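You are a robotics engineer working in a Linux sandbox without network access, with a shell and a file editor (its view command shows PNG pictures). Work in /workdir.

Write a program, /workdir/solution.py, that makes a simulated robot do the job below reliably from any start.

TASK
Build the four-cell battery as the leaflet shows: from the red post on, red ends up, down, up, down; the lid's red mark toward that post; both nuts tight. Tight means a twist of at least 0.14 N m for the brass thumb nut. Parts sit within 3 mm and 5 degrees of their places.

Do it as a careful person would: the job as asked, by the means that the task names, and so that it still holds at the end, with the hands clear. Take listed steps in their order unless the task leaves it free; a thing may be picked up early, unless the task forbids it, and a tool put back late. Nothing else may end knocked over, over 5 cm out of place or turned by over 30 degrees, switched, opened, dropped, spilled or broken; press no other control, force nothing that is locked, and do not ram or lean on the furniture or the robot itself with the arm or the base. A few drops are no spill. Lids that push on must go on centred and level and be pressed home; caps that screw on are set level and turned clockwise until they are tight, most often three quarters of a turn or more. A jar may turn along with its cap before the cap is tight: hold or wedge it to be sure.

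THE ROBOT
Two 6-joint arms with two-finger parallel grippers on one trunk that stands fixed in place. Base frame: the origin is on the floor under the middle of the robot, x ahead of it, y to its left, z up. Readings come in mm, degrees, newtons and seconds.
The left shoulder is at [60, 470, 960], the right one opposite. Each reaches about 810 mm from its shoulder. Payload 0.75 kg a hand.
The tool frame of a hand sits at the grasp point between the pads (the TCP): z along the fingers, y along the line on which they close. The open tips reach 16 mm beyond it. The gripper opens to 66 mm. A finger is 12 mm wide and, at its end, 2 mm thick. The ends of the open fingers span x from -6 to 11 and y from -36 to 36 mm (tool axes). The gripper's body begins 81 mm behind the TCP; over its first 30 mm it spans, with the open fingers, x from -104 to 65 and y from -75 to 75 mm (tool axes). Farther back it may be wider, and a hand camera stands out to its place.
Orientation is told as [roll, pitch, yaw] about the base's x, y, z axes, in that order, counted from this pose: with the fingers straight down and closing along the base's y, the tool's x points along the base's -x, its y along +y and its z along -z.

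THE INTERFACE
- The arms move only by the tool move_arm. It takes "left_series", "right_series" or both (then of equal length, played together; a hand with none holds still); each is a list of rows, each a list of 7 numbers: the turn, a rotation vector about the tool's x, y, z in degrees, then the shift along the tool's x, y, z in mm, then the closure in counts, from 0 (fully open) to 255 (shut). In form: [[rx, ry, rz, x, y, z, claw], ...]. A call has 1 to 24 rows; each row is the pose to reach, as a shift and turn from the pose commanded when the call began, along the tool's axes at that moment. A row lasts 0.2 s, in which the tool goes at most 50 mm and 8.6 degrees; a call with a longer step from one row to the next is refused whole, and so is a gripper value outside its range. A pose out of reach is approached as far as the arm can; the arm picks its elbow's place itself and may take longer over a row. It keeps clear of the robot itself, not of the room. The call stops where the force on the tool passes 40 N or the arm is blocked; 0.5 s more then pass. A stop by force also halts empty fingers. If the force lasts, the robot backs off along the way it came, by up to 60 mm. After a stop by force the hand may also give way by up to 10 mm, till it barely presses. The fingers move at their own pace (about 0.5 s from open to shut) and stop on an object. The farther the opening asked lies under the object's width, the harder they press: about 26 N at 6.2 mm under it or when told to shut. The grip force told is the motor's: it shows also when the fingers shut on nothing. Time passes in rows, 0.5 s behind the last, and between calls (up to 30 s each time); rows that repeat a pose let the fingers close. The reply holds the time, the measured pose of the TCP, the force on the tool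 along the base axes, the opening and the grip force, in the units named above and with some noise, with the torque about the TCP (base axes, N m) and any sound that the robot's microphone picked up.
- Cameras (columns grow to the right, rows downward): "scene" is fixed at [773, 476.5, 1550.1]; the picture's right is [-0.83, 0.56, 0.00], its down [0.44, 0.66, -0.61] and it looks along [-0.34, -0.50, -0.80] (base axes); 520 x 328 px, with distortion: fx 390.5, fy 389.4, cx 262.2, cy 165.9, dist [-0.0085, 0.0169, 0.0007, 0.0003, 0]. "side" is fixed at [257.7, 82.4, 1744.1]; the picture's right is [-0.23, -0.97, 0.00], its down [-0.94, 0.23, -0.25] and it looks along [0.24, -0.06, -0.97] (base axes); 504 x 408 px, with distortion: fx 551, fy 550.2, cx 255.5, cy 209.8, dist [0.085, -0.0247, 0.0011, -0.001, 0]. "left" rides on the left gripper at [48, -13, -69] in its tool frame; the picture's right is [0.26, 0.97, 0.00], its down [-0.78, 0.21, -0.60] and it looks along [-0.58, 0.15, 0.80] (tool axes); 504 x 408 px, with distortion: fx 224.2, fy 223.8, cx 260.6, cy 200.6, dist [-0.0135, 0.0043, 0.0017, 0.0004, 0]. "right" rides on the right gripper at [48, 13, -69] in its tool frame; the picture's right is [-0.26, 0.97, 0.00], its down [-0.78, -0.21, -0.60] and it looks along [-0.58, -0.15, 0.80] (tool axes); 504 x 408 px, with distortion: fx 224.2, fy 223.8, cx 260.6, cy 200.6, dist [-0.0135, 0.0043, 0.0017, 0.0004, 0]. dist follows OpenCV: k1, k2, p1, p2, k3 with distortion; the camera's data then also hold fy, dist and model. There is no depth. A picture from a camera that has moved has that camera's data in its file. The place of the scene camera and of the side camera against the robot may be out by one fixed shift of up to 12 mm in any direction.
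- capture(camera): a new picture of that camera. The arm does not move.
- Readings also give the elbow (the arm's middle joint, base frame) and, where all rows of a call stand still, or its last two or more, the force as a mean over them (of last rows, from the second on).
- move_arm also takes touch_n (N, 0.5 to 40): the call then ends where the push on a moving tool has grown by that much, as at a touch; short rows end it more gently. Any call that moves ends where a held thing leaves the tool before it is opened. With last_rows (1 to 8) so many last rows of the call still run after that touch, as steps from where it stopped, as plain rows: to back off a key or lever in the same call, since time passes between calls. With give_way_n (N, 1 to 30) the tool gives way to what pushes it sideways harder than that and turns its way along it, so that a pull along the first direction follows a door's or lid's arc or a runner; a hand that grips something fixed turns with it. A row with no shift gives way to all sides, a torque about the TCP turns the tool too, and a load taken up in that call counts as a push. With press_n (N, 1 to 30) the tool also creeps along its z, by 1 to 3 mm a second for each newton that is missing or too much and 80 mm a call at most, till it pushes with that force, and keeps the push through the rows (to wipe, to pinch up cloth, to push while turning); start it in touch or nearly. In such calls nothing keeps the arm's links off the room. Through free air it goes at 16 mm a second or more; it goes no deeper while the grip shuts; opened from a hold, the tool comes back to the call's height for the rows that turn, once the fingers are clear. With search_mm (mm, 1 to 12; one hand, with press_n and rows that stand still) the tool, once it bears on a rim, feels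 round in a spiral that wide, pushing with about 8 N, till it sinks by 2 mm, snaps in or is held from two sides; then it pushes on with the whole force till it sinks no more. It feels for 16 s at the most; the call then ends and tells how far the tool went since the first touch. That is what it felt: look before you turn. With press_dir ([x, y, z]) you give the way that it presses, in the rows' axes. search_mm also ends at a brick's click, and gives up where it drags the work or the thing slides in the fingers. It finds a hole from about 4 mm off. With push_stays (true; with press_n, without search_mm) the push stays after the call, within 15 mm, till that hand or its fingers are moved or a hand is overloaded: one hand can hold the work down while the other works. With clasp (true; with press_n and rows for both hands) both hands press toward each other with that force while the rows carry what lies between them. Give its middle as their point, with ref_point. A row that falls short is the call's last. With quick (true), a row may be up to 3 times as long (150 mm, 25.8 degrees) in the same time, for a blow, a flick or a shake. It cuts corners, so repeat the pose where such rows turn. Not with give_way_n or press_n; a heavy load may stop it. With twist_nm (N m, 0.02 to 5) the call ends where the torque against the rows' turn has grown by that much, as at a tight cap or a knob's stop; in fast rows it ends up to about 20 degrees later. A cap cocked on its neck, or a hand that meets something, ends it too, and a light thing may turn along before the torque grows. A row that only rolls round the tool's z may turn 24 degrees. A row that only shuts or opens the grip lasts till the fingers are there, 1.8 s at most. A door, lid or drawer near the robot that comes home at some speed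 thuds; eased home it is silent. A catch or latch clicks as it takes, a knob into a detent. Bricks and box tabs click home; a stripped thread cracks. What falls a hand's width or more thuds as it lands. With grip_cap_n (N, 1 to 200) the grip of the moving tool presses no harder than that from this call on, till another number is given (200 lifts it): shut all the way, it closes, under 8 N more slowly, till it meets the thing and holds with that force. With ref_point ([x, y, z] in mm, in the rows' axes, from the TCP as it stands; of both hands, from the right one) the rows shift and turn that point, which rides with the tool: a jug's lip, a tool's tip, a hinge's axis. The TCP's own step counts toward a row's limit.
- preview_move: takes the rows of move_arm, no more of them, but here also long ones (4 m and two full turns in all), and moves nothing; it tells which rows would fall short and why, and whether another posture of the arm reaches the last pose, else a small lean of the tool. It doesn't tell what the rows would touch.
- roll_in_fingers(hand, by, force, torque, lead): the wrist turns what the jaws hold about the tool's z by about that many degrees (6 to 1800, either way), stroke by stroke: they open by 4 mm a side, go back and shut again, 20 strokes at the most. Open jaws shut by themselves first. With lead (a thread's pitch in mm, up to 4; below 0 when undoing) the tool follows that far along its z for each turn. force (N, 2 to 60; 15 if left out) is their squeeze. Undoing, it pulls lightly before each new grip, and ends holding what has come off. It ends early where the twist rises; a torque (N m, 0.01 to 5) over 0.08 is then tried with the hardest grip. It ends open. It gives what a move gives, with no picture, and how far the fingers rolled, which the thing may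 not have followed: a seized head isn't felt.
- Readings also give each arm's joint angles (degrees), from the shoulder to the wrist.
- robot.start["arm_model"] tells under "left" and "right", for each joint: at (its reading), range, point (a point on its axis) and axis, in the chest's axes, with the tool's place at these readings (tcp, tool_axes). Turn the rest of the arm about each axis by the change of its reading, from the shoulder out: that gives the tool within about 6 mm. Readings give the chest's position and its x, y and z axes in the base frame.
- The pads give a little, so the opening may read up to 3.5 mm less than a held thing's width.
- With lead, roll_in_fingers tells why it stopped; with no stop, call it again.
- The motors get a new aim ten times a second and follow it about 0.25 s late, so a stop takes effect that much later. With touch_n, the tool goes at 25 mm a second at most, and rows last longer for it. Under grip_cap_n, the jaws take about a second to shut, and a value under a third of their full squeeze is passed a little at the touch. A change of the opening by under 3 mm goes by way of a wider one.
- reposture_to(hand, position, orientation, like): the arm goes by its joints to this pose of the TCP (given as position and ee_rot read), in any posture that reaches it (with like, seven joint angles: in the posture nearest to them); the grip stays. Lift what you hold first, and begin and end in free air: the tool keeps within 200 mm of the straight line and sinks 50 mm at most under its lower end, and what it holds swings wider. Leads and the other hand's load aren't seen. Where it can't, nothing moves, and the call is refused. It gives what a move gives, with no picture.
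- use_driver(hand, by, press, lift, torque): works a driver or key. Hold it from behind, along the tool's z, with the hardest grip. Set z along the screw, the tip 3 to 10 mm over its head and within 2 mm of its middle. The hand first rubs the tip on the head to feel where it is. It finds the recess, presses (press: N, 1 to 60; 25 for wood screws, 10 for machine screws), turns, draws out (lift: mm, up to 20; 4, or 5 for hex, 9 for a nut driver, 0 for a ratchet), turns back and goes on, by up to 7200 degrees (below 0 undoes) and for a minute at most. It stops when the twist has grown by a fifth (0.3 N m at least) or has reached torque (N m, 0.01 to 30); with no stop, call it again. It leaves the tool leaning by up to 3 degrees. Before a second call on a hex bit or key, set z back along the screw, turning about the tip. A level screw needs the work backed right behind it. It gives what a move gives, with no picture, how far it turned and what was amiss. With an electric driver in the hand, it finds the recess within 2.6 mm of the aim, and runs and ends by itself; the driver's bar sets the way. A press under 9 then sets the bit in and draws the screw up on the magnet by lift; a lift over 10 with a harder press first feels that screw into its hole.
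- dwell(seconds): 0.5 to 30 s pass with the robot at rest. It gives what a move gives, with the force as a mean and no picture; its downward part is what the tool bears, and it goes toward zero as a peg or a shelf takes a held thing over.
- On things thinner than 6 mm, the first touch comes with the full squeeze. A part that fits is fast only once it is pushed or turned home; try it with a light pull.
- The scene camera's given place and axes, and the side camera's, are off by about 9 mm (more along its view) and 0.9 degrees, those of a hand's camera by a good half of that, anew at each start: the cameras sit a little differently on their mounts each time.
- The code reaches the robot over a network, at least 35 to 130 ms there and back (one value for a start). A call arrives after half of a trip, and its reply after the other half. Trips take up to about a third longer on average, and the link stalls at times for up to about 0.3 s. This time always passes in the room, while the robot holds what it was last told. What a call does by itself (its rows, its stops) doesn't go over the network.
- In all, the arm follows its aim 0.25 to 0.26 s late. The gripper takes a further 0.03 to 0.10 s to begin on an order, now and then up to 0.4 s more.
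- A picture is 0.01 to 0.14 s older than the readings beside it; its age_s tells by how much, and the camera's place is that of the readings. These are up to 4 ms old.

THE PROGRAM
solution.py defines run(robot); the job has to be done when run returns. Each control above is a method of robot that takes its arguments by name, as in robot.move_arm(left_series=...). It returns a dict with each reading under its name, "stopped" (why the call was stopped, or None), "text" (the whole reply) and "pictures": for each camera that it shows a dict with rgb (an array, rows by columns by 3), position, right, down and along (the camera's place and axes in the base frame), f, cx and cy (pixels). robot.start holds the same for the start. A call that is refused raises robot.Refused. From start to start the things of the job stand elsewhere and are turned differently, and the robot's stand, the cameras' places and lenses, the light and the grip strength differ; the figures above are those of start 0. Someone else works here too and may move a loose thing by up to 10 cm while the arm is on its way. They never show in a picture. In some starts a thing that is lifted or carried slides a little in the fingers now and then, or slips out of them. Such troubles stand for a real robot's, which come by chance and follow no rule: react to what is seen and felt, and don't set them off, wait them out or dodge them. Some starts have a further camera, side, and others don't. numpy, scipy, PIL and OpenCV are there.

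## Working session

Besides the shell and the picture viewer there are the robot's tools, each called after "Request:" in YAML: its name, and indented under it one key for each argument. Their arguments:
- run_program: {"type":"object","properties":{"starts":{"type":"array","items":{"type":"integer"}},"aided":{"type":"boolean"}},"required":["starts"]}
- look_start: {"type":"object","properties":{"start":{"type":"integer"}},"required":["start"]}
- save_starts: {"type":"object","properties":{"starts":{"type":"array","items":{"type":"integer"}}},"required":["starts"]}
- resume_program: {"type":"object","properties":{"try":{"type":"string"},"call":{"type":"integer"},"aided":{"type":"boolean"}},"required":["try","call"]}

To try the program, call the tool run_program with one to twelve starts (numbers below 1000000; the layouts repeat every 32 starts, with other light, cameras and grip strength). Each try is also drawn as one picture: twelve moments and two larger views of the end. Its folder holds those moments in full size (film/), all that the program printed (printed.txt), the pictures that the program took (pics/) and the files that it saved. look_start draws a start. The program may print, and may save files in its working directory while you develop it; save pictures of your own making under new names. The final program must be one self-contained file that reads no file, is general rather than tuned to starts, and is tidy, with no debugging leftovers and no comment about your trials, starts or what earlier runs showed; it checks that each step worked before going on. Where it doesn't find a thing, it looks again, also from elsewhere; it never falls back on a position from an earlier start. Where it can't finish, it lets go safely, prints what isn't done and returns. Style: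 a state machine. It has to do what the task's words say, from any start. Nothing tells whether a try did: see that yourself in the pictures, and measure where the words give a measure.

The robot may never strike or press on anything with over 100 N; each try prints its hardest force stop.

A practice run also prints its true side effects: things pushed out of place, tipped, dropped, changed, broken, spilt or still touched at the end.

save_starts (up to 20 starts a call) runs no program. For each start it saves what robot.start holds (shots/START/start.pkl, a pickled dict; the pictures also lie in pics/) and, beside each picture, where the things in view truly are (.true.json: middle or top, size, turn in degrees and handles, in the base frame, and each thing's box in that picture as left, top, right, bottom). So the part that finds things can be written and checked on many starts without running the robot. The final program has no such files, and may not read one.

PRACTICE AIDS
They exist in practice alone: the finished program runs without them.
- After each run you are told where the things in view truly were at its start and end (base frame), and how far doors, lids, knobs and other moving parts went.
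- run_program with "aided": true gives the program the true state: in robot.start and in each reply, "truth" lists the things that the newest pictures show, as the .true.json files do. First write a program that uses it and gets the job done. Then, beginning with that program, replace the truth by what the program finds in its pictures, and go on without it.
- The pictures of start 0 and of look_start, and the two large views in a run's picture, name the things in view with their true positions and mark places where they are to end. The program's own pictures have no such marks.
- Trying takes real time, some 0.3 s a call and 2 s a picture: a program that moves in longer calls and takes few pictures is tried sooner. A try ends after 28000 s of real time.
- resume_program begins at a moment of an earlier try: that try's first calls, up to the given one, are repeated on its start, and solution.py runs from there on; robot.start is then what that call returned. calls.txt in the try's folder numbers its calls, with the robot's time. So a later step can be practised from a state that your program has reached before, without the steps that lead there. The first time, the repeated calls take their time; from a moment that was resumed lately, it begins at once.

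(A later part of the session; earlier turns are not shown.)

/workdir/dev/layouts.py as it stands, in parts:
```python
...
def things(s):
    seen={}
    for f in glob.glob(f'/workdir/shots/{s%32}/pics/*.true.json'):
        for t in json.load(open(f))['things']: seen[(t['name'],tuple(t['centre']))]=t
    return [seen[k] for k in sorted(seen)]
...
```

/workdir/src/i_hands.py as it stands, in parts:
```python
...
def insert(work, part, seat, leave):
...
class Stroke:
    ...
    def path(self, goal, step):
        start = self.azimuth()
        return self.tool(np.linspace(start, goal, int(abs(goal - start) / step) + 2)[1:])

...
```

```bash
cd /workdir; cat src/f_plan.py src/g_work.py
```

```text
# ----------------------------------------------------------------------------
# Planning: how to hold a part, where two hands meet, and the ways between.
# ----------------------------------------------------------------------------
BACK_OFF = 45.0
TAKE_GAP, LEAVE_GAP = 12.0, 7.0
WAY_MARGIN = 16.0


def backed(tool, distance=BACK_OFF):
    return tool @ pose(-distance * Z)


def raised(T, height):
    return pose(height * Z) @ T


def crowding(gap, least):
    """The cost of passing this close to something."""
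    return 3.0 * np.exp(-(gap - least) / 1.5) if gap > least else np.inf


class Site:
    """A pose of a part at which a hand is to take it or leave it, with what stands about."""

    def __init__(self, kind, T, obstacles, gap, rise, least):
        self.kind, self.T, self.rise, self.least = kind, T, rise, least
        self.opening = kind.width + gap
        self.obstacles, self.itself = Cluster(obstacles), Cluster([kind.body.at(T)])

    def strains(self, arm, grips):
        """For each grip and each like turn of the part: the tool's pose and the arm's strain."""
        tools = self.T @ self.kind.turns @ grips[:, None]
        stations = (tools, raised(tools, self.rise), backed(tools))
        return tools, np.max([strain(arm.joints(T)) for T in stations], axis=0)

    def cost(self, arm, tool):
        hand = hand_cluster(arm.side, self.opening)
        cost = crowding(hand.clearance(tool, self.obstacles, 8), self.least)
        if cost < np.inf and hand.clearance(tool, self.itself, 2) > 1:
            others = (backed(tool, 15), backed(tool, 30), backed(tool), raised(tool, self.rise / 2))
            gap = min([hand.clearance(T, self.obstacles, 8) for T in others]
                      + [hand_cluster(arm.side, self.kind.width).clearance(tool, self.obstacles, 8)])
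            return max(cost, crowding(gap, self.least))
        return np.inf

    def best(self, arm, grip, bound=np.inf):
        """The cost and the tool's pose of the best way to be here with this grip."""
        tools, strains = (a[0] for a in self.strains(arm, grip[None]))
        best = (np.inf, None)
        for k in np.argsort(strains):
            if strains[k] >= min(best[0], bound):
                break
            cost = strains[k] + self.cost(arm, tools[k])
            if cost < best[0]:
                best = (cost, tools[k])
        return best


def ranked(arm, sites, count):
    """The best unlike grips that suit all the sites, as (cost, grip, the tool's pose at the first site)."""
    def alike(a, b):
        return norm(apply(a, PINCH) - apply(b, PINCH)) + 40 * norm(a[:3, :3] - b[:3, :3]) < 21

    kind = sites[0].kind
    bounds = kind.flaws + sum(site.strains(arm, kind.grips)[1].min(1) for site in sites)
    found = []
    for k in np.argsort(bounds):
        grip, limit = kind.grips[k], found[-1][0] if len(found) == count else 20.0
        if bounds[k] >= limit:
            break
        limit = min([limit] + [option[0] - 0.1 for option in found if alike(option[1], grip)])
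        cost, tools = kind.flaws[k], []
        for site in sites:
            if max(cost, bounds[k]) < limit:
                extra, tool = site.best(arm, grip, limit - cost)
                cost, tools = cost + extra, tools + [tool]
        if len(tools) == len(sites) and cost < limit:
            found = [option for option in found if not alike(option[1], grip)] + [(cost, grip, tools[0])]
            found = sorted(found, key=lambda option: option[0])[:count]
    return found


ATTITUDES = Rotation.random(1500, random_state=1).as_matrix()


def meeting(kind, giver, given, taker, taken, obstacles):
    """Where the giver best holds out a part for the taker: (cost, the giver's pose, the taker's grip)."""
    holding = hand_cluster(giver.side, kind.width + LEAVE_GAP)
    taking = hand_cluster(taker.side, kind.width + TAKE_GAP)
    spots = np.array([(x, y, z) for x in (-50, -90) for y in (-130, 0, 130) for z in (80, 120, 170)], float)
    risks = (spots[:, 2] - 80) / 60 + (-50 - spots[:, 0]) / 30
    parts = pose(spots[:, None], np.broadcast_to(ATTITUDES, (len(spots), *ATTITUDES.shape)))
    costs = risks[:, None] + np.maximum(*(strain(giver.joints(T)) for T in (parts @ given, backed(parts @ given))))
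    parts, costs = parts[costs < 5], costs[costs < 5]
    best = (np.inf, None, None)
    for grip in kind.turns[::4 if kind.round else 1] @ taken:
        ways = [inv(backed(given, a)) @ backed(grip, b) for a, b in ((0, 0), (0, 20), (20, 0))]
        apart = crowding(min(taking.clearance(T, holding, 14) for T in ways) / 2, 2.5)
        if apart == np.inf:
            continue
        totals = apart + costs + np.maximum(*(strain(taker.joints(T)) for T in (parts @ grip, backed(parts @ grip))))
        for k in np.argsort(totals)[:60]:
            if totals[k] >= best[0]:
                break
            tests = [(holding, parts[k] @ given), (taking, parts[k] @ grip), (kind.cluster, parts[k]),
                     (holding, backed(parts[k] @ given)), (taking, backed(parts[k] @ grip))]
            if all(cluster.clearance(T, obstacles, WAY_MARGIN) >= WAY_MARGIN for cluster, T in tests):
                best = (totals[k], parts[k] @ given, grip)
    return best


class Course:
    """The ways to bring a part to a site: in one hand, or passed to the other and perhaps back."""

    PASSING = 3.0

    def __init__(self, arms, leave, obstacles):
        self.arms, self.leave, self.kind, self.obstacles = arms, leave, leave.kind, Cluster(obstacles)
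        self.finals = {arm: ranked(arm, [leave], 6) for arm in arms}

    def onward(self, arm, grip, passes, bound=np.inf):
        """The cost from this grip on, and the next passing as (the giver's pose, the taker's grip)."""
        taker = self.arms[arm is self.arms[0]]
        best = (self.leave.best(arm, grip, bound)[0], None)
        options = [option[:2] for option in self.finals[taker]] if passes else []
        if passes > 1:
            between = np.argsort(self.kind.flaws + np.random.default_rng(0).uniform(0, 3, len(self.kind.flaws)))
            options += [(None, self.kind.grips[k]) for k in between[:24]]
        for rest, taken in options:
            if rest is None and best[0] < np.inf:
                break
            if self.PASSING + (rest or 0) + 1 < min(best[0], bound):
                cost, held_out, taken = meeting(self.kind, arm, grip, taker, taken, self.obstacles)
                if cost < np.inf:
                    cost += self.PASSING + (self.onward(taker, taken, 1)[0] if rest is None else rest)
                    best = min(best, (cost, (held_out, taken)), key=lambda option: option[0])
        return best

    def start(self, take):
        """The arm that best takes the part up and its tool's pose there, or None."""
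        best = (np.inf, None)
        for arm in self.arms:
            for cost, _, tool in ranked(arm, [take, self.leave], 1) if self.finals[arm] else []:
                best = min(best, (cost, (arm, tool)), key=lambda option: option[0])
        least = min([option[0] for options in self.finals.values() for option in options], default=np.inf)
        if least + self.PASSING + 1 < best[0]:
            options = sorted(((option, arm) for arm in self.arms for option in ranked(arm, [take], 10)),
                             key=lambda pair: pair[0][0])
            for passes in (1, 2):
                for (cost, grip, tool), arm in options:
                    if cost + least + passes * self.PASSING + 2 < best[0] and (passes == 1 or best[1] is None):
                        cost += self.onward(arm, grip, passes, best[0] - cost)[0]
                        best = min(best, (cost, (arm, tool)), key=lambda option: option[0])
        return best[1]


def span(arm, a, b):
    """About how far the hand's outer points travel between two postures."""
    step = difference(forward(arm.side, a), forward(arm.side, b))
    return norm(step[:3]) + 2.0 * norm(step[3:]) + 0.5 * np.abs(b - a).max()


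class Router:
    """Ways on which a hand with its load keeps clear of the obstacles, and above whatever lies about."""

    SHIFTS = [(0, 0, 0), (0, 0, 18), (-18, 0, 8), (18, 0, 8), (0, 18, 8), (0, -18, 8), (0, 0, 40), (-25, 0, 30),
              (0, 0, 75), (-35, 0, 75), (-20, 0, 120), (-70, 0, 180)]
    LOWEST = 34.0

    def __init__(self, arm, load, obstacles):
        self.arm, self.load, self.obstacles = arm, Cluster(load), Cluster(obstacles)

    def gap(self, q):
        return self.load.clearance(self.arm.tool(q), self.obstacles, WAY_MARGIN)

    def free(self, q):
        return apply(self.arm.tool(q), self.load.points)[:, 2].min() > self.LOWEST and self.gap(q) > WAY_MARGIN - 1.5

    def moved(self, q, shift):
        return np.clip(self.arm.joints(pose(shift) @ self.arm.tool(q)), JOINT_LOW, JOINT_HIGH) if any(shift) else q

    def between(self, a, b, step):
        return (a + (b - a) * share for share in np.linspace(0, 1, int(span(self.arm, a, b) / step) + 2)[1:])

    def exits(self, q):
        """Free postures, the nearest first, to which the way from q gets no tighter than it is there."""
        room, back = min(self.gap(q), 12.0) - 1.0, -self.arm.tool(q)[:3, 2]
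        for shift in sorted(self.SHIFTS + [25 * back, 60 * back], key=norm):
            out = self.moved(q, shift)
            if self.free(out) and all(self.gap(step) > room for step in self.between(q, out, 10)):
                yield out

    def way(self, start, goal):
        """The postures at the corners of a way."""
        outs, ins = list(self.exits(start)), list(self.exits(goal))
        ways = [[start, a, b, goal] for a in outs for b in ins]
        ways += [[start, a, self.moved((a + b) / 2, shift), b, goal]
                 for a in outs[::4] for b in ins[::4] for shift in self.SHIFTS[-4:] + [(-160, 0, 100)]]
        for way in sorted(ways, key=lambda way: sum(span(self.arm, a, b) for a, b in zip(way, way[1:]))):
            if all(self.free(q) for a, b in zip(way[1:], way[2:-1]) for q in self.between(a, b, 14)):
                return way
        raise Trouble(f"the {self.arm.side} arm has no free way")


def paced(arm, way, pace):
    """Rows along a way: they gather speed, and slow down toward each corner."""
    rows = []
    for a, b in zip(way, way[1:]):
        if a is not b:
            count = int(span(arm, a, b) / pace) + 3
            share = np.arange(1, count + 1) / count
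            rows += list(a + (b - a) * (0.5 * share + 0.25 * (1 - np.cos(np.pi * share)))[:, None])
    return rows


def vantages(arm, target, distance, elevation, azimuth=None):
    """Tool poses from which the hand's camera has the target in the clear, the best first."""
    grid = np.meshgrid(np.arange(0, 360, 15), np.arange(15, 86, 10), np.arange(0, 360, 20), (1.0, 1.25, 1.6))
    around, up, roll, stretch = (a.ravel() for a in grid)
    looking = about(2, around) @ about(1, -90 - up) @ about(2, roll)
    eyes = target - looking[..., 2] * (distance * stretch)[:, None]
    tools = pose(eyes, looking @ about(0, -24)) @ inv(arm.calibration.mount(arm.side))
    q = arm.joints(tools)
    costs = strain(q) + ((up - elevation) / 20) ** 2 + 3 * (stretch - 1) + np.abs(q - arm.q).max(1) / 200
    if azimuth is not None:
        costs += (wrap(around - azimuth) / 35) ** 2
    order = np.argsort(costs)
    return tools[order[np.isfinite(costs[order])]]


# ----------------------------------------------------------------------------
# The workplace: what is known of it, and the moves and looks that all steps use.
# ----------------------------------------------------------------------------
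class Part:
    """A loose part: it lies at a pose, or an arm holds it with a grip."""

    def __init__(self, kind, T):
        self.kind, self.lying, self.arm, self.grip = kind, T, None, None

    @property
    def T(self):
        return self.arm.T @ inv(self.grip) if self.arm else self.lying

    @T.setter
    def T(self, T):
        self.lying = T
        if self.arm:
            self.grip = inv(T) @ self.arm.T

    @property
    def place(self):
        return self.T[:3, 3]

    @property
    def body(self):
        return self.kind.body.at(self.T)

    def pass_to(self, arm):
        T, self.arm = self.T, arm
        self.T = T

    def like(self, goal):
        """Of the poses that are as good as the goal, the nearest."""
        T = self.T
        if self.kind.round:
            return pose(goal[:3, 3], swing(T[:3, 2], goal[:3, 2]) @ T[:3, :3])
        return min(goal @ self.kind.turns, key=lambda like: norm(difference(like, T)))


class Workplace:
    def __init__(self, robot):
        self.robot, self.calibration, self.readings = robot, Calibration(), dict(robot.start)
        self.arms = [Arm(robot, side, self.calibration, self.readings) for side in SIDES]
        self.holder, self.parts, self.seated = HOLDER.at(np.eye(4)), [], {}

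    def other(self, arm):
        return self.arms[arm is self.arms[0]]

    def bodies(self, *without):
        """The scenery, the parts and the hands."""
        return ([body for body in SCENERY + [self.holder] if body not in without]
                + [part.body for part in self.parts if part not in without]
                + [arm.hand().at(arm.T) for arm in self.arms if arm not in without])

    def load(self, arm):
        return [part for part in self.parts if part.arm is arm]

    def router(self, arm):
        held = self.load(arm)
        load = [arm.hand()] + [part.kind.body.at(inv(part.grip)) for part in held]
        return Router(arm, load, self.bodies(arm, *held))

    def travel(self, arm, T, short=False):
        """Go to a pose by a free way, or stop short of it where the way gets tight."""
        way = self.router(arm).way(arm.q, np.clip(arm.joints(T), JOINT_LOW, JOINT_HIGH))
        way = way[:-1] if short else way
        arm.follow(paced(arm, way, 40.0 if self.load(arm) else 55.0) or way[-1:])
        if np.abs(way[-1] - arm.q).max() > 4:
            raise Trouble(f"the {arm.side} arm did not get where it should")

    def park(self, arm):
        outward = np.sign(SHOULDERS[arm.side][1])
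        rest = inverse(arm.side, pose((330, 300 * outward, 1010), about(2, -30 * outward) @ DOWN))
        if np.abs(rest - arm.q).max() > 5:
            self.travel(arm, arm.tool(rest))

    def picture(self, camera):
        return View(self.robot.capture(camera=camera)["pictures"][camera])

    def look(self, arm):
        """A picture from this hand, with its camera placed by the holder and the board."""
        view, q, marks = self.picture(arm.side), arm.q, [self.holder, BOARD]
        self.calibration.forget_play(arm.side)
        self.calibration.observe(view, lambda state: self.calibration.camera(arm.side, q, state),
                                 marks, self.bodies(*marks), arm.T[:3, 3])
        return view

    def learn_mount(self, arm, view):
        """Place the camera on its hand by the finger tips that it sees."""
        backdrop = Body([box("table", (-900, 900), (-900, 900), (100, 110))])
        self.calibration.observe(copy.copy(view), lambda state: self.calibration.mount(arm.side, state),
                                 [arm.hand()], [backdrop], PINCH, least=0.25)

    def refit(self, part, view, covariance, least=0.35):
        """Correct the part's pose from a picture; gives the fit if the picture bears it out."""
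        fit = view.fit([part.body], self.bodies(part), part.place, covariance)
        if fit.share > least:
            part.T = fit.move @ part.T
            return fit
        return None

    def refit_holder(self, view):
        """The holder has some play in its frame, and takes along what is seated on it."""
        play = spread(0.5, 0.5, 0.01, 0.01, 0.01, 0.25)
        pack = [self.holder] + [part.body for part in self.seated.values()]
        fit = view.fit(pack, self.bodies(self.holder, *self.seated.values()), np.zeros(3), play, search=False)
        if fit.share > 0.4:
            for thing in [self.holder, *self.seated.values()]:
                thing.T = fit.move @ thing.T

    def measure(self, part, arms):
        """Find the part against the holder in pictures from these hands; tells whether they show it."""
        covariance, seen = spread(2, 2, 2, 3, 3, 3), False
        for arm in arms:
            view = self.look(arm)
            self.refit_holder(view)
            fit = self.refit(part, view, covariance)
            if fit:
                covariance, seen = fit.covariance + view.covariance + spread(*[0.15] * 6), True
        return seen

    def watch(self, arm, points, distance, elevation, azimuth=None, later=()):
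        """Bring the hand's camera to where it sees these points; tells whether there is such a place."""
        points = np.atleast_2d(points)
        bodies, hand = self.bodies(arm) + list(later), arm.hand()
        obstacles, cluster = Cluster(bodies), Cluster([hand])
        lens = View(self.robot.start["pictures"][arm.side])
        best = (0.0, None)
        for rank, tool in enumerate(vantages(arm, points.mean(0), distance, elevation, azimuth)[:400]):
            lens.T = tool @ self.calibration.mount(arm.side)
            uv = lens.project(points)
            depth = lens.trace([hand.at(tool)] + bodies, uv)[0]
            seen = (lens.within(uv, 12) & (depth > norm(points - lens.eye, axis=1) - 14)).mean()
            if seen - rank / 600 > best[0] and cluster.clearance(tool, obstacles, 30) >= 30:
                best = (seen - rank / 600, tool)
            if best[0] > 1 - (rank + 1) / 600:
                break
        if best[1] is not None:
            self.travel(arm, best[1])
        return best[1] is not None
```

```bash
cd /workdir; cat src/i_hands.py; for f in y0 y3 recorder b1 layouts lib build p1 see replay cp; do echo "### $f"; cat dev/$f.py; done
```

```text
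# ----------------------------------------------------------------------------
# Handling: taking a part, passing it on, and setting it into its seat.
# ----------------------------------------------------------------------------
def close_on(arm, part, **options):
    """Shut the fingers and check that they have the part's width between them."""
    arm.open_to(0, **options)
    if not -3.5 < arm.opening - part.kind.width < 1.5:
        found = arm.opening
        arm.open_to(part.kind.width + TAKE_GAP)
        arm.glide(backed(arm.T))
        raise Trouble(f"the fingers closed to {found} mm, not on the {part.kind.name}")
    part.pass_to(arm)


def approach(work, arm, part, grip, gap=TAKE_GAP):
    """Bring the open fingers round the part, looking at it on the way."""
    arm.open_to(part.kind.width + gap)
    work.travel(arm, backed(part.T @ grip))
    doubt = spread(2, 2, 2, 2, 2, 2) if part.arm else spread(3, 3, 0.7, 1, 1, 2)
    for distance in (22.0, 0.0):
        if not work.refit(part, work.look(arm), doubt):
            raise Trouble(f"the {part.kind.name} is not where it was seen")
        arm.glide(backed(part.T @ grip, distance), within=1.2)
        doubt = doubt / 4


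def pick(work, arm, part, tool):
    approach(work, arm, part, inv(part.T) @ tool)
    close_on(arm, part)
    arm.glide(raised(arm.T, 25), within=4)
    work.measure(part, [arm])


def let_go(arm, part, gap):
    """Open the fingers and draw them off the part."""
    tool = arm.T
    if part.arm is arm:
        part.pass_to(None)
    arm.open_to(part.kind.width + gap)
    arm.glide(tool, within=1.5)
    arm.glide(backed(tool, 20), 4.0)
    arm.glide(backed(tool), 8.0)


def hand_over(work, part, held_out, taken):
    giver, taker = part.arm, work.other(part.arm)
    work.park(taker)
    work.travel(giver, held_out)
    work.measure(part, [giver])
    approach(work, taker, part, taken)
    close_on(taker, part)
    let_go(giver, part, LEAVE_GAP)
    work.park(giver)
    work.measure(part, [taker])


def rub(part, middle, radius):
    """Bear lightly on what the part has caught on, and weave about this pose so that it drops in."""
    arm, beat = part.arm, np.arange(1, 17)
    swell = radius * np.minimum(1, np.minimum(beat, 16 - beat) / 2)
    across, along, twist = (swell * np.sin(2 * np.pi * beat / period + radius * 5) for period in (5.6, 9.0, 7.0))
    twist *= 0 if part.kind.round else 0.5
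    outward = arm.outward
    tools = [motion(np.r_[a * np.cross(Z, outward) + b * outward, c * Z], middle[:3, 3]) @ middle @ part.grip
             for a, b, c in zip(across, along, twist)]
    arm.follow(arm.joints(np.array(tools)), free=False, push=arm.give(part.place, -(0.5 + radius / 3) * Z))


def lower(part, goal, rest):
    """Lower the part to this height over the goal; tells whether it got there."""
    arm, radii, lowest = part.arm, [1.0, 1.5, 1.2, 2.0, 1.5, 2.5], rest + 0.8

    def height():
        return part.place[2] - goal[2, 3]

    for _ in range(20):
        before = height()
        wanted = max(lowest, before - 6.0)
        arm.follow(arm.line(raised(goal, wanted) @ part.grip, 1.75), free=False)
        if height() < rest + 2.5:
            return True
        if wanted == lowest > rest - 3:
            lowest -= 2.0
        elif height() > before - 1.5:
            if not radii:
                break
            rub(part, raised(goal, height() - 2.0), radii.pop(0))
    return False


def insert(work, part, seat, leave):
    arm, watcher = part.arm, work.other(part.arm)
    tool = leave.best(arm, part.grip)[1]
    if tool is None:
        raise Trouble(f"the {part.kind.name} cannot be set in as it is held")
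    target, entry = tool @ inv(part.grip), seat.catches[0]
    work.park(watcher)
    work.travel(arm, raised(tool, entry + 12), short=True)
    watcher.open_to(FULL_OPENING)
    corners = apply(raised(target, entry), part.kind.body.points[::9])
    sideways = heading(arm.outward) + 90 * np.sign(arm.outward[1])
    later = [arm.hand().at(raised(tool, height)) for height in (0, entry)] + [arm.hand().at(backed(tool))]
    eyes = [arm, watcher] if work.watch(watcher, corners, 140, 35, sideways, later) else [arm]
    for _ in range(3):
        for above in (8.0, 4.5):
            if not work.measure(part, eyes):
                raise Trouble(f"the {part.kind.name} is not in the hand as it should be")
            goal = work.holder.T @ target
            arm.glide(raised(goal, entry + above) @ part.grip, 4.0, within=2.0)
        if lower(part, goal, seat.rest):
            return eyes
        arm.glide(raised(arm.T, max(3.0, entry + 4 - part.place[2] + goal[2, 3])), 2.0)
    raise Trouble(f"the {seat.name} does not go in")


class Stroke:
    """The longest turn that a hand can give a nut about its post, from one azimuth down to another."""

    LONGEST, STEP, GAP = 180, 5, 10.0

    def __init__(self, arms, place, obstacles):
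        obstacles, azimuths = Cluster(obstacles), np.arange(0, 360, self.STEP)
        best = -np.inf
        for arm, lean, side in itertools.product(arms, np.arange(0, 61, 2.5), (90, -90)):
            grip = pose(1.0 * Z, about(0, -lean) @ about(2, side) @ DOWN) @ pose(0.5 * Z - PINCH)
            tools = pose(place, about(2, azimuths)) @ grip
            q = arm.joints(tools)
            strains = strain(q)
            good = (strains < 1.3) & (q[:, 2] > 50) & (np.abs(q - np.roll(q, 1, 0)).max(1) < 25)
            if good.sum() * self.STEP <= best:
                continue
            hand = hand_cluster(arm.side, NUT.width + self.GAP)
            good[good] = [hand.clearance(T, obstacles, 3) >= 2 for T in tools[good]]
            for low in np.flatnonzero(good):
                count = np.argmin(np.r_[np.roll(good, -low)[:self.LONGEST // self.STEP + 1], False])
                length = self.STEP * (count - 1)
                merit = length * (1 - 0.3 * np.roll(strains, -low)[:count].mean()) - 0.1 * lean
                if merit > max(best, 15):
                    best, self.arm, self.grip, self.low, self.high = merit, arm, grip, azimuths[low], azimuths[low] + length
        if best < 0:
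            raise Trouble("no hand can turn the nut")
        self.place = place

    def tool(self, azimuth):
        return pose(self.place, about(2, azimuth)) @ self.grip

    def azimuth(self):
        middle = (self.low + self.high) / 2
        return middle + wrap(heading(self.arm.T[:3, 1]) - heading(self.tool(middle)[:3, 1]))

    def path(self, goal, step):
        start = self.azimuth()
        return self.tool(np.linspace(start, goal, int(abs(goal - start) / step) + 2)[1:])

    def regrip(self, azimuth):
        arm = self.arm
        arm.open_to(NUT.width + self.GAP)
        arm.follow(arm.joints(self.path(azimuth, 7.0)))
        if norm(difference(arm.T, self.tool(azimuth))[:3]) > 1.6:
            arm.glide(self.tool(azimuth), within=1.5)
        arm.open_to(0)
        if not -3.5 < arm.opening - NUT.width < 1.5:
            raise Trouble(f"the fingers closed to {arm.opening} mm, not on the nut")

    def turn(self, step, twist):
        """Turn clockwise to the end of the stroke; tells whether the twist has stopped the hand."""
        arm = self.arm
        level = (arm.T @ inv(self.grip))[2, 3] - self.place[2]
        try:
            arm.follow(arm.joints(raised(self.path(self.low, step), level)), free=False,
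                       push=arm.give(self.place, -1.2 * Z), twist_nm=twist)
        except Trouble:
            if "torque" not in arm.readings["stopped"]:
                raise
        return bool(arm.readings["stopped"])
### y0
def corners(x,y,z=0): return np.array([(a,b,z) for a in np.linspace(*x,3) for b in np.linspace(*y,5)])
def setup(robot):
    W=Workplace(robot);H,W.parts=truth_parts(robot.start);W.calibration.state[:3]=H+[3,-3,2]
    for a in W.arms: W.park(a)
    for a in W.arms:
        s=1 if a.side=='left' else -1
        W.watch(a,corners((-100,60),(0,s*280)),260,65);W.learn_mount(a,W.look(a))
        a.open_to(30);W.learn_mount(a,W.look(a))
        W.watch(a,corners((-22,22),(-78,78)),170,50);W.learn_mount(a,W.look(a))
        W.park(a)
    W.done=[]
    return W
def fetch(W,seat):
    kind=seat.kind
    part=min([p for p in W.parts if p.kind is kind and p not in W.done],key=lambda p:norm(p.place-seat.T[:3,3]))
    O=W.bodies(part,*W.arms)
    C=Course(W.arms,Site(kind,seat.T,O,LEAVE_GAP,seat.catches[0]+12,1.),O);arm,tool=C.start(Site(kind,part.T,O,TAKE_GAP,25,.3))
    print('==',seat.name,arm.side,lean(tool),'call',len(W.robot.log));W.park(W.other(arm))
    pick(W,arm,part,tool)
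    for k in range(3):
        c,nx=C.onward(part.arm,part.grip,2)
        if not nx: break
        print(' HANDOVER',end='');hand_over(W,part,*nx)
    return part,C.leave
def checkpoint(W,name):
    import copy
    d=dict(state=W.calibration.state,cov=W.calibration.covariance,holder=W.holder.T,arms=[(a.trim,a.trim_covariance,a.claw,a.aim) for a in W.arms],
      parts=[(p.kind.name,p.lying,p.arm and p.arm.side,p.grip,p in W.done) for p in W.parts],call=len(W.robot.log)-1,pics={k:{a:b for a,b in p.items() if a!='rgb'} for k,p in W.robot.start['pictures'].items()})
    _pickle.dump(d,open(f'cp_{name}.pkl','wb'));print('checkpoint',name,d['call'])
def restore(robot,d):
    robot.start['pictures']={k:dict(p,rgb=np.zeros((408,504,3),np.uint8)) for k,p in d['pics'].items()}
    W=Workplace(robot);W.calibration.state,W.calibration.covariance,W.holder.T=d['state'],d['cov'],d['holder'];W.done=[]
    for a,x in zip(W.arms,d['arms']): a.trim,a.trim_covariance,a.claw,a.aim=x
    for n,T,side,grip,done in d['parts']:
        p=Part({k.name:k for k in(CELL,SPACER,LID,NUT)}[n],T);p.arm=side and W.arms[SIDES.index(side)];p.grip=grip;W.parts.append(p)
        if done: W.done.append(p)
        if done and p.kind is not NUT: W.seated[min(SEATS,key=lambda s:norm(s.T[:3,3]-p.place))]=p
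    return W
TRACE=[]
def f1(v): return '['+' '.join(f'{x:.1f}' for x in v)+']'
def spy():
    g=globals();f0=Arm.follow;l0=lower
    def follow(self,path,free=True,push=0.,**o):
        f0(self,path,free,push,**o)
        if TRACE:
            part,goal=TRACE;d=difference(goal,part.T);want=self.tool(path[-1])@inv(part.grip)
            print(' ','RUB' if np.any(push) else f'{want[2,3]-goal[2,3]:.1f}',f1(d[:3]),end='')
    def refit(self,part,view,cov,least=.35):
        T=part.T;fit=view.fit([part.body],self.bodies(part),part.place,cov);ok=fit.share>least
        if ok: part.T=fit.move@T
        d=difference(T,part.T);print(f' f{len(self.robot.log)-1}:{fit.share:.2f}/{fit.count}',f'{norm(d[:3]):.1f}mm{norm(d[3:]):.1f}d',end='');return fit if ok else None
    def lower_(part,goal,end):
        TRACE[:]=[part,goal];print('\n  LOWER',f1(difference(goal,part.T)),lean(part.arm.T),part.arm.side,end='')
        try: return l0(part,goal,end)
        finally: TRACE[:]=[];print()
    Arm.follow=follow;Workplace.refit=refit;g['lower']=lower_
def place(W,seat):
    part,leave=fetch(W,seat);arm=part.arm
    eyes=insert(W,part,seat,leave);let_go(arm,part,LEAVE_GAP);part.T=part.like(W.holder.T@raised(seat.T,seat.rest))
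    W.measure(part,eyes);W.done.append(part);W.seated.update({seat:part} if seat.kind is not NUT else {});print('  SEATED',f1(difference(part.like(W.holder.T@seat.T),part.T)),'holder',f1(difference(np.eye(4),W.holder.T)[[0,1,5]]))
    return part
### y3
def tr(W,tag=''):
    r=W.robot.capture(camera='scene');T=[t for t in r['truth'] if 'brass' in t['name'] and t['centre'][2]>800 or 'holder' in t['name']]
    print(tag,'T',[(t['centre'],t['yaw'],t['tilt']) for t in T])
def rundown(W,part,seat):
    S=Stroke(W.arms,(W.holder.T@seat.T)[:3,3],W.bodies(part,*W.arms));arm=S.arm;print('stroke',arm.side,lean(S.tool(S.high)),S.low,S.high)
    W.park(W.other(arm));part.T=pose(part.place,about(2,S.high));approach(W,arm,part,S.grip,S.GAP);total=0
    S.place=part.place.copy();print(' nut',f1(S.place))
    while total<2800:
        S.regrip(S.high);d0=difference(S.tool(S.high),arm.T)[:3];stop=S.turn(7.,.12);d=S.high-S.azimuth();total+=d;S.place[2]=max(S.place[2]-d*.8/360,NUT_SEAT)
        print(f' {total:.0f}',f1(d0),f1(difference(S.tool(S.azimuth()),arm.T)[:3]),end='')
        if stop: break
    tr(W,'\nstop');part.T=pose(S.place);let_go(arm,part,S.GAP);W.measure(part,[arm]);print(' nut',f1(part.place))
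def main(robot):
    spy();W=setup(robot)
    for seat in SEATS[:6]+SEATS[:5:-1]:
        part=place(W,seat)
        for a in W.arms: W.park(a)
        checkpoint(W,seat.name.replace(' ',''))
        if seat.kind is NUT: break
    rundown(W,part,seat);checkpoint(W,'down')
### recorder
import pickle as _pickle, time as _time
np.set_printoptions(precision=2,suppress=True,linewidth=170)
class Recorder:
    def __init__(s,robot):
        s.robot=robot;s.start=robot.start;s.Refused=robot.Refused;s.log=[('start',{},s.strip(robot.start))]
    def strip(s,r):
        r=dict(r);r.pop('text',None)
        if r.get('pictures'): r['pictures']={k:{a:b for a,b in p.items() if a!='rgb'} for k,p in r['pictures'].items()}
        return r
    def __getattr__(s,name):
        def call(**kw):
            r=getattr(s.robot,name)(**kw);s.log.append((name,kw,s.strip(r)));return r
        return call
    def save(s): _pickle.dump(s.log,open('log.pkl','wb'))
def truth_parts(start):
    T=start['truth'];H=np.array([t for t in T if t['name']=='cell holder'][0]['centre']);H[2]=758.8
    P=[]
    for t in T:
        c=np.array(t['centre'])-H
        if t['name']=='teal cell': P.append(Part(CELL,pose(c,about(0,90))))
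        if t['name']=='white spacer': P.append(Part(SPACER,pose(c,about(2,t['yaw']+90)@about(1,-t['tilt']))))
        if t['name']=='grey contact lid': P.append(Part(LID,pose((c[0],c[1],0),about(2,t['yaw']+90))))
        if t['name']=='brass thumb nut': P.append(Part(NUT,pose(c+2*Z)))
    return H,P
def lean(T): return f'{angle(-T[:3,2],Z):.0f}@{heading(-T[:3,2]):.0f}'
def run(robot):
    import traceback
    import sys
    R=Recorder(robot);t=_time.process_time();out=sys.stdout;sys.stdout=open('out.txt','w',buffering=1)
    try: main(R)
    except Exception: print(traceback.format_exc()[-900:]);print(traceback.format_exc()[-200:],file=out)
    finally: sys.stdout=out;R.save();print('calls',len(R.log)-1,'cpu',round(_time.process_time()-t))
### b1
from layouts import *
for s in map(int,sys.argv[1:]) if sys.argv[1:] else range(32):
    H,P=layout(s);st=Fake(s).start;print(s,end=' ')
    for c in ('scene','side','left','right'):
        v=View(st['pictures'][c]);t=time.time();W=Workplace(Fake(s))
        hands=[a.hand().at(a.T) for a in W.arms]
        F=sightings(v,[FRAME,HOLDER],np.arange(-20,21,5),lattice((300,750),(-350,350),769),hands,3);out=[]
        for sc,T in F[:2]:
            T=raised(T,-10);B=[HOLDER.at(T),BOARD.at(T)];f=v.fit(B,[TABLE.at(T),LEAFLET.at(T)]+hands,T[:3,3],spread(5,5,3,1.5,1.5,2.5))
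            e=norm(((f.move@T)[:3,3]-H)[:2]);out.append(f'{sc:.2f} {f.share:.2f}/{f.count} e{e:.0f}')
        print('|',c[:2],' ; '.join(out),end=' ')
    print(f'{time.time()-t:.1f}s')
### layouts
from lib import *
def things(s):
    seen={}
    for f in glob.glob(f'/workdir/shots/{s%32}/pics/*.true.json'):
        for t in json.load(open(f))['things']: seen[(t['name'],tuple(t['centre']))]=t
    return [seen[k] for k in sorted(seen)]
def layout(s):
    T=things(s);H=np.array([t for t in T if t['name']=='cell holder'][0]['centre']);H[2]=758.8
    P=[]
    for t in T:
        c=np.array(t['centre'])-H
        if t['name']=='teal cell': P.append((CELL,pose(c,about(0,90))))
        if t['name']=='white spacer': P.append((SPACER,pose(c,about(2,t['yaw']+90)@about(1,-t['tilt']))))
        if t['name']=='grey contact lid': P.append((LID,pose((c[0],c[1],0),about(2,t['yaw']+90))))
        if t['name']=='brass thumb nut':
            R=about(1,-t['tilt']) if t['tilt']<80 else about(2,t['yaw'])@about(1,-t['tilt'])
            P.append((NUT,pose(c+2*R[:,2],R)))
    return H,P
class Fake:
    def __init__(s,k): s.start=pickle.load(open(f'/workdir/shots/{k}/start.pkl','rb'))
def arms(s,H):
    cal=Calibration();cal.state[:3]=H;return cal,[Arm(Fake(s),h,cal) for h in SIDES]
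def lean(T): return f'{angle(-T[:3,2],Z):.0f}@{heading(-T[:3,2]):.0f}'
### lib
import sys,glob,pickle,json,time,os
sys.path.insert(0,'/workdir/dev')
from mont import mont
for f in sorted(glob.glob('/workdir/src/*.py')):
    exec(compile(open(f).read(),f,'exec'))
np.set_printoptions(precision=2,suppress=True,linewidth=170)
def overlay(view,edges=None,s=2,gamma=.7,crop=None,reach=2.0):
    im=cv2.resize((255*(view.rgb/255)**gamma).astype(np.uint8)[...,::-1],None,fx=s,fy=s,interpolation=cv2.INTER_CUBIC)
    for e in (edges if isinstance(edges,list) else [edges]):
      if e is not None and len(e):
        o,q=view.match(e,reach)
        for (u,v),oo,qq in zip(e.uv,o,q):
            cv2.circle(im,(int((u+.5)*s*16-8),int((v+.5)*s*16-8)),12 if s>1.2 else 7,(0,255,0) if abs(oo)<1 and qq>.2 else (255,0,255),-1,cv2.LINE_AA,4)
    if crop is not None:
        c,w,h=crop;x0=int(np.clip(c[0]-w/2,0,view.size[0]-w));y0=int(np.clip(c[1]-h/2,0,view.size[1]-h))
        im=im[int(y0*s):int((y0+h)*s),int(x0*s):int((x0+w)*s)]
    return im
def render(view,bodies):
    u,v=np.meshgrid(np.arange(view.size[0]),np.arange(view.size[1]))
    d,c,o=view.trace(bodies,np.c_[u.ravel(),v.ravel()].astype(float))
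    return c.reshape(view.size[1],view.size[0],3).astype(np.uint8)[...,::-1].copy()
def oldpics(run):
    return [e for e in pickle.load(open(f'/workdir/runs/{run}/log.pkl','rb')) if e['kind']=='pic']
def rpy(r): return Rotation.from_euler('xyz',r,degrees=True).as_matrix()@DOWN
def loadpic(f):
    p=json.load(open(f[:-4]+'.json'));p['rgb']=cv2.imread(f)[...,::-1].copy();return p
def runpics(run,cam):
    return [loadpic(f) for f in sorted(glob.glob(f'/workdir/runs/{run}/pics/*_{cam}.png'))]
### build
import sys,glob
s=''.join(open(f).read() for f in sorted(glob.glob('/workdir/src/*.py'))).rstrip()+'\n'
if len(sys.argv)>1:
    s+='\n\n'+open('/workdir/dev/recorder.py').read()+''.join(open(f).read() for f in sys.argv[1:])
open('/workdir/solution.py','w').write(s)
### p1
from layouts import *
for s in map(int,sys.argv[1:]):
    H,P=layout(s);W=Workplace(Fake(s));W.calibration.state[:3]=H;W.parts=[Part(k,T) for k,T in P];done=[];print('start',s,H,end=' ')
    for seat in SEATS:
        t=time.time();kind=seat.kind
        part=min([p for p in W.parts if p.kind is kind and p not in done],key=lambda p:norm(p.place-seat.T[:3,3]))
        O=W.bodies(part,*W.arms)
        C=Course(W.arms,Site(kind,seat.T,O,LEAVE_GAP,seat.catches[0]+8,1.),O);r=C.start(Site(kind,part.T,O,TAKE_GAP,25,.3))
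        out='NONE'
        if r:
            arm,tool=r;grip=inv(part.T)@tool;out=arm.side[0]+lean(tool)
            for k in range(3):
                c,nx=C.onward(arm,grip,2)
                if not nx: break
                arm=W.other(arm);grip=nx[1];out+='>'+arm.side[0]
            out+=f' {c:.1f} '+(lean(C.leave.best(arm,grip)[1]) if c<99 else 'NONE')
        print(f'| {kind.name[0]} {out} {time.time()-t:.0f}s',end=' ',flush=True);part.T=seat.T;done.append(part)
    print()
### see
"""see.py RUN 'scripts' n1 n2 ...: replay a run and draw the part fits at these calls"""
from replay import *
import builtins;pr=builtins.print
for f in ['recorder']+sys.argv[2].split(): exec(open(f'dev/{f}.py').read())
spy=lambda:None;checkpoint=lambda *a:None
want=list(map(int,sys.argv[3:]));old=Workplace.refit;ims=[];labels=[];S=int(os.environ.get('S',2))
def refit(self,part,view,cov,*a,**k):
    b0=part.body;f=view.fit([b0],self.bodies(part),part.place,cov);r=old(self,part,view,cov,*a,**k)
    if R.n in want:
        b=b0.at(f.move@b0.T);O=self.bodies(part);M=[self.holder,BOARD]
        ims.append(overlay(view,[view.edges([b],O),view.edges(M,self.bodies(*M))],s=S,crop=(view.project(b.place),600//S,440//S)));labels.append(f'{R.n} {f.share:.2f}')
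    return r
Workplace.refit=refit
R=Replay(sys.argv[1]);R.log=R.log[:max(want)+1];print=lambda *a,**k:None
try: main(R)
except (End,Trouble): pass
mont(ims,'pics/a.png',min(2,len(ims)),1,labels)
### replay
from lib import *
class End(BaseException): pass
class Replay:
    class Refused(Exception): pass
    def __init__(s,run,strict=False):
        s.dir=sorted(glob.glob(f'/workdir/runs/{run}*'))[0];s.log=pickle.load(open(s.dir+'/log.pkl','rb'));s.n=0;s.strict=strict
        s.files={c:sorted(glob.glob(f'{s.dir}/pics/*_{c}.png')) for c in('left','right','scene','side')};s.used={c:0 for c in s.files}
        s.start=s.fill(s.log[0][2])
    def fill(s,r):
        for c,p in (r.get('pictures') or {}).items():
            s.file=s.files[c][s.used[c]];p['rgb']=cv2.imread(s.file)[...,::-1].copy();s.used[c]+=1
        return r
    def __getattr__(s,name):
        def call(**kw):
            s.n+=1
            if s.n>=len(s.log) or s.log[s.n][0]!=name: print('replay ends at',s.n,name);raise End()
            return s.fill(s.log[s.n][2])
        return call
### cp
import sys,base64,glob
f=glob.glob(f'/workdir/runs/{sys.argv[1]}/cp_{sys.argv[2]}.pkl')[0]
import pickle;print('call',pickle.load(open(f,'rb'))['call'])
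open('/workdir/dev/_cp.py','w').write(f"import base64\nCP=_pickle.loads(base64.b64decode({base64.b64encode(open(f,'rb').read())!r}))\n")
```

```bash
cd /workdir; cat dev/mont.py; ls runs | tail -12; ls shots/11 shots/11/pics; python3 - <<'E'
import sys;sys.path.insert(0,'dev')
from layouts import *
for s in range(32):
    T=things(s);H=np.array([t for t in T if t['name']=='cell holder'][0]['centre']);H[2]=758.8
    print(s,H[:2].round(),end=' ')
    for t in T:
        if t['name'] in('white spacer','grey contact lid','brass thumb nut'):
            c=np.array(t['centre'])-H;print('|',t['name'].split()[-1][0],f"{c[0]:.0f},{c[1]:.0f},{c[2]:.0f} y{t['yaw']:.0f} t{t['tilt']:.0f}",end=' ')
    print()
E
```

```text
import cv2,sys,numpy as np
def mont(files,out,cols=3,scale=1.0,labels=None):
    ims=[cv2.imread(f) if isinstance(f,str) else f for f in files]
    ims=[cv2.resize(i,None,fx=scale,fy=scale,interpolation=cv2.INTER_CUBIC) for i in ims]
    h=max(i.shape[0] for i in ims);w=max(i.shape[1] for i in ims)
    rows=(len(ims)+cols-1)//cols
    M=np.zeros((rows*h,cols*w,3),np.uint8)
    for k,i in enumerate(ims):
        r,c=divmod(k,cols)
        M[r*h:r*h+i.shape[0],c*w:c*w+i.shape[1]]=i
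        l=labels[k] if labels else (files[k][-24:] if isinstance(files[k],str) else str(k))
        cv2.putText(M,l,(c*w+3,r*h+14),0,0.45,(0,255,255),1)
    cv2.imwrite(out,M)
if __name__=='__main__':
    mont(sys.argv[4:],sys.argv[1],int(sys.argv[2]),float(sys.argv[3]))
021_start9
022_start9
023_start9
024_start9
025_start9
026_start9
027_start1
027_start19
027_start24
027_start6
028_start1
029_start1
shots/11:
pics
start.pkl

shots/11/pics:
000_left.json
000_left.png
000_left.true.json
000_right.json
000_right.png
000_right.true.json
000_scene.json
000_scene.png
000_scene.true.json
000_side.json
000_side.png
000_side.true.json
0 [585.  10.] | n -95,-142,-1 y54 t16 | n -45,-17,7 y-42 t0 | l 68,-266,7 y51 t2 | s -45,-185,4 y-90 t0 
1 [485. -90.] | n -111,62,-2 y163 t0 | n -62,-11,7 y73 t0 | l 25,-185,15 y-90 t0 | s -45,-185,4 y-90 t0 
2 [485. -90.] | n -113,-11,-2 y156 t0 | n -74,-40,7 y165 t0 | l 25,-185,15 y-90 t0 | s -70,-185,4 y-70 t0 
3 [435. -40.] | n -95,-140,-1 y34 t17 | n 43,45,7 y-26 t0 | l 25,-185,15 y-90 t0 | s -45,-185,4 y-90 t0 
4 [485. -40.] | n -97,-144,-2 y62 t0 | n 45,-114,7 y163 t0 | l 54,-273,11 y-93 t4 | s -45,-185,4 y-90 t0 
5 [485. -40.] | n -84,129,7 y115 t0 | n -32,-127,7 y61 t0 | l 25,-185,15 y-90 t0 | s -73,-259,4 y-106 t0 
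6 [535.  60.] | n -96,-173,-2 y67 t0 | n -51,15,7 y-119 t0 | l 25,-185,15 y-90 t0 | s -45,-185,4 y-90 t0 
7 [535.  10.] | n -113,-143,-2 y-89 t0 | n -44,0,7 y76 t0 | l 25,-185,15 y-90 t0 | s -47,-209,4 y113 t0 
8 [485. -90.] | n -97,223,-2 y-13 t0 | n -93,-257,1 y36 t59 | l 25,-185,15 y-90 t0 | s -79,-150,4 y-109 t0 
9 [535. -40.] | n -106,49,-2 y110 t0 | n -59,-14,7 y31 t0 | l 25,-185,15 y-90 t0 | s -45,-185,4 y-90 t0 
10 [585.  10.] | n -112,163,-2 y178 t0 | n -63,13,7 y104 t0 | l 12,-162,15 y93 t0 | s -73,-211,4 y107 t0 
11 [535. -40.] | n -83,78,7 y-11 t0 | n 74,-247,-1 y-65 t18 | l -35,-271,15 y-156 t0 | s -90,-124,2 y-85 t20 
12 [535.  10.] | n -18,-282,7 y-83 t0 | n -18,-153,7 y-7 t0 | l 25,-185,15 y-90 t0 | s -94,-63,2 y-103 t13 
13 [535. -90.] | n -102,-110,-2 y-165 t0 | n -25,-104,7 y123 t0 | l 67,-275,11 y-58 t4 | s -46,-210,4 y-96 t0 
14 [485.  10.] | n -108,-59,-2 y-43 t0 | n 126,-221,-2 y-18 t0 | l 33,-206,15 y83 t0 | s -51,-218,4 y-74 t0 
15 [485.  10.] | n -100,72,-2 y-166 t0 | n -44,-16,7 y42 t0 | l 25,-185,15 y-90 t0 | s -57,-196,4 y73 t0 
16 [535.  10.] | n -122,-7,-2 y81 t180 | n 43,-7,7 y58 t0 | l 25,-185,15 y-90 t0 | s -68,-248,4 y-127 t0 
17 [435. -40.] | n -103,221,-2 y86 t0 | n -12,-139,7 y-33 t0 | l 42,-196,15 y-90 t0 | s -71,-260,4 y-81 t0 
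18 [585.  10.] | n -93,120,1 y-102 t53 | n -58,57,7 y59 t0 | l 84,-306,6 y-109 t0 | s -75,-186,4 y73 t0 
19 [535.  10.] | n -82,97,7 y144 t0 | n -62,14,7 y52 t0 | l 25,-185,15 y-90 t0 | s -45,-185,4 y-90 t0 
20 [485. -90.] | n -118,123,-2 y58 t180 | n -92,-2,-1 y153 t21 | l 25,-185,15 y-90 t0 | s -27,-253,4 y-85 t0 
21 [535.  10.] | n -113,-138,-2 y-179 t0 | n 52,-278,7 y14 t0 | l -89,-257,11 y94 t4 | s -24,-267,4 y91 t0 
22 [435.  10.] | n -99,149,1 y97 t90 | n -61,18,7 y-13 t0 | l 25,-185,15 y-90 t0 | s -50,-269,4 y-70 t0 
23 [485.  10.] | n -96,-79,-2 y-176 t0 | n -53,36,7 y83 t0 | l 25,-185,15 y-90 t0 | s -72,-185,4 y-94 t0 
24 [485.  10.] | n -97,-109,-2 y41 t0 | n -96,213,-2 y-160 t0 | l 25,-185,15 y-90 t0 | s -45,-185,4 y-90 t0 
25 [585. -40.] | n -109,105,-2 y-122 t0 | n -96,-246,-2 y-147 t0 | l 24,-200,15 y-86 t0 | s -45,-185,4 y-90 t0 
26 [ 435. -140.] | n -113,-117,-2 y-81 t0 | n -58,-5,7 y-111 t0 | l 39,-269,11 y83 t4 | s -45,-185,4 y-90 t0 
27 [435. -90.] | n -106,110,-2 y-106 t0 | n -83,26,7 y8 t0 | l -84,-74,11 y109 t4 | s -59,-237,4 y-93 t0 
28 [485.  10.] | n -113,-215,-2 y-41 t0 | n -97,132,1 y-89 t90 | l 25,-185,15 y-90 t0 | s -45,-185,4 y-90 t0 
29 [485.  10.] | n -105,24,-2 y-48 t0 | n -50,62,7 y-39 t0 | l 25,-185,15 y-90 t0 | s -68,-240,4 y71 t0 
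30 [485. -90.] | n -107,44,-2 y-74 t0 | n -99,-42,1 y-84 t90 | l 25,-185,15 y-90 t0 | s -45,-185,4 y-90 t0 
31 [ 535. -140.] | n -119,145,-2 y101 t180 | n -97,185,0 y-79 t40 | l 25,-185,15 y-90 t0 | s -45,-185,4 y-90 t0 
```

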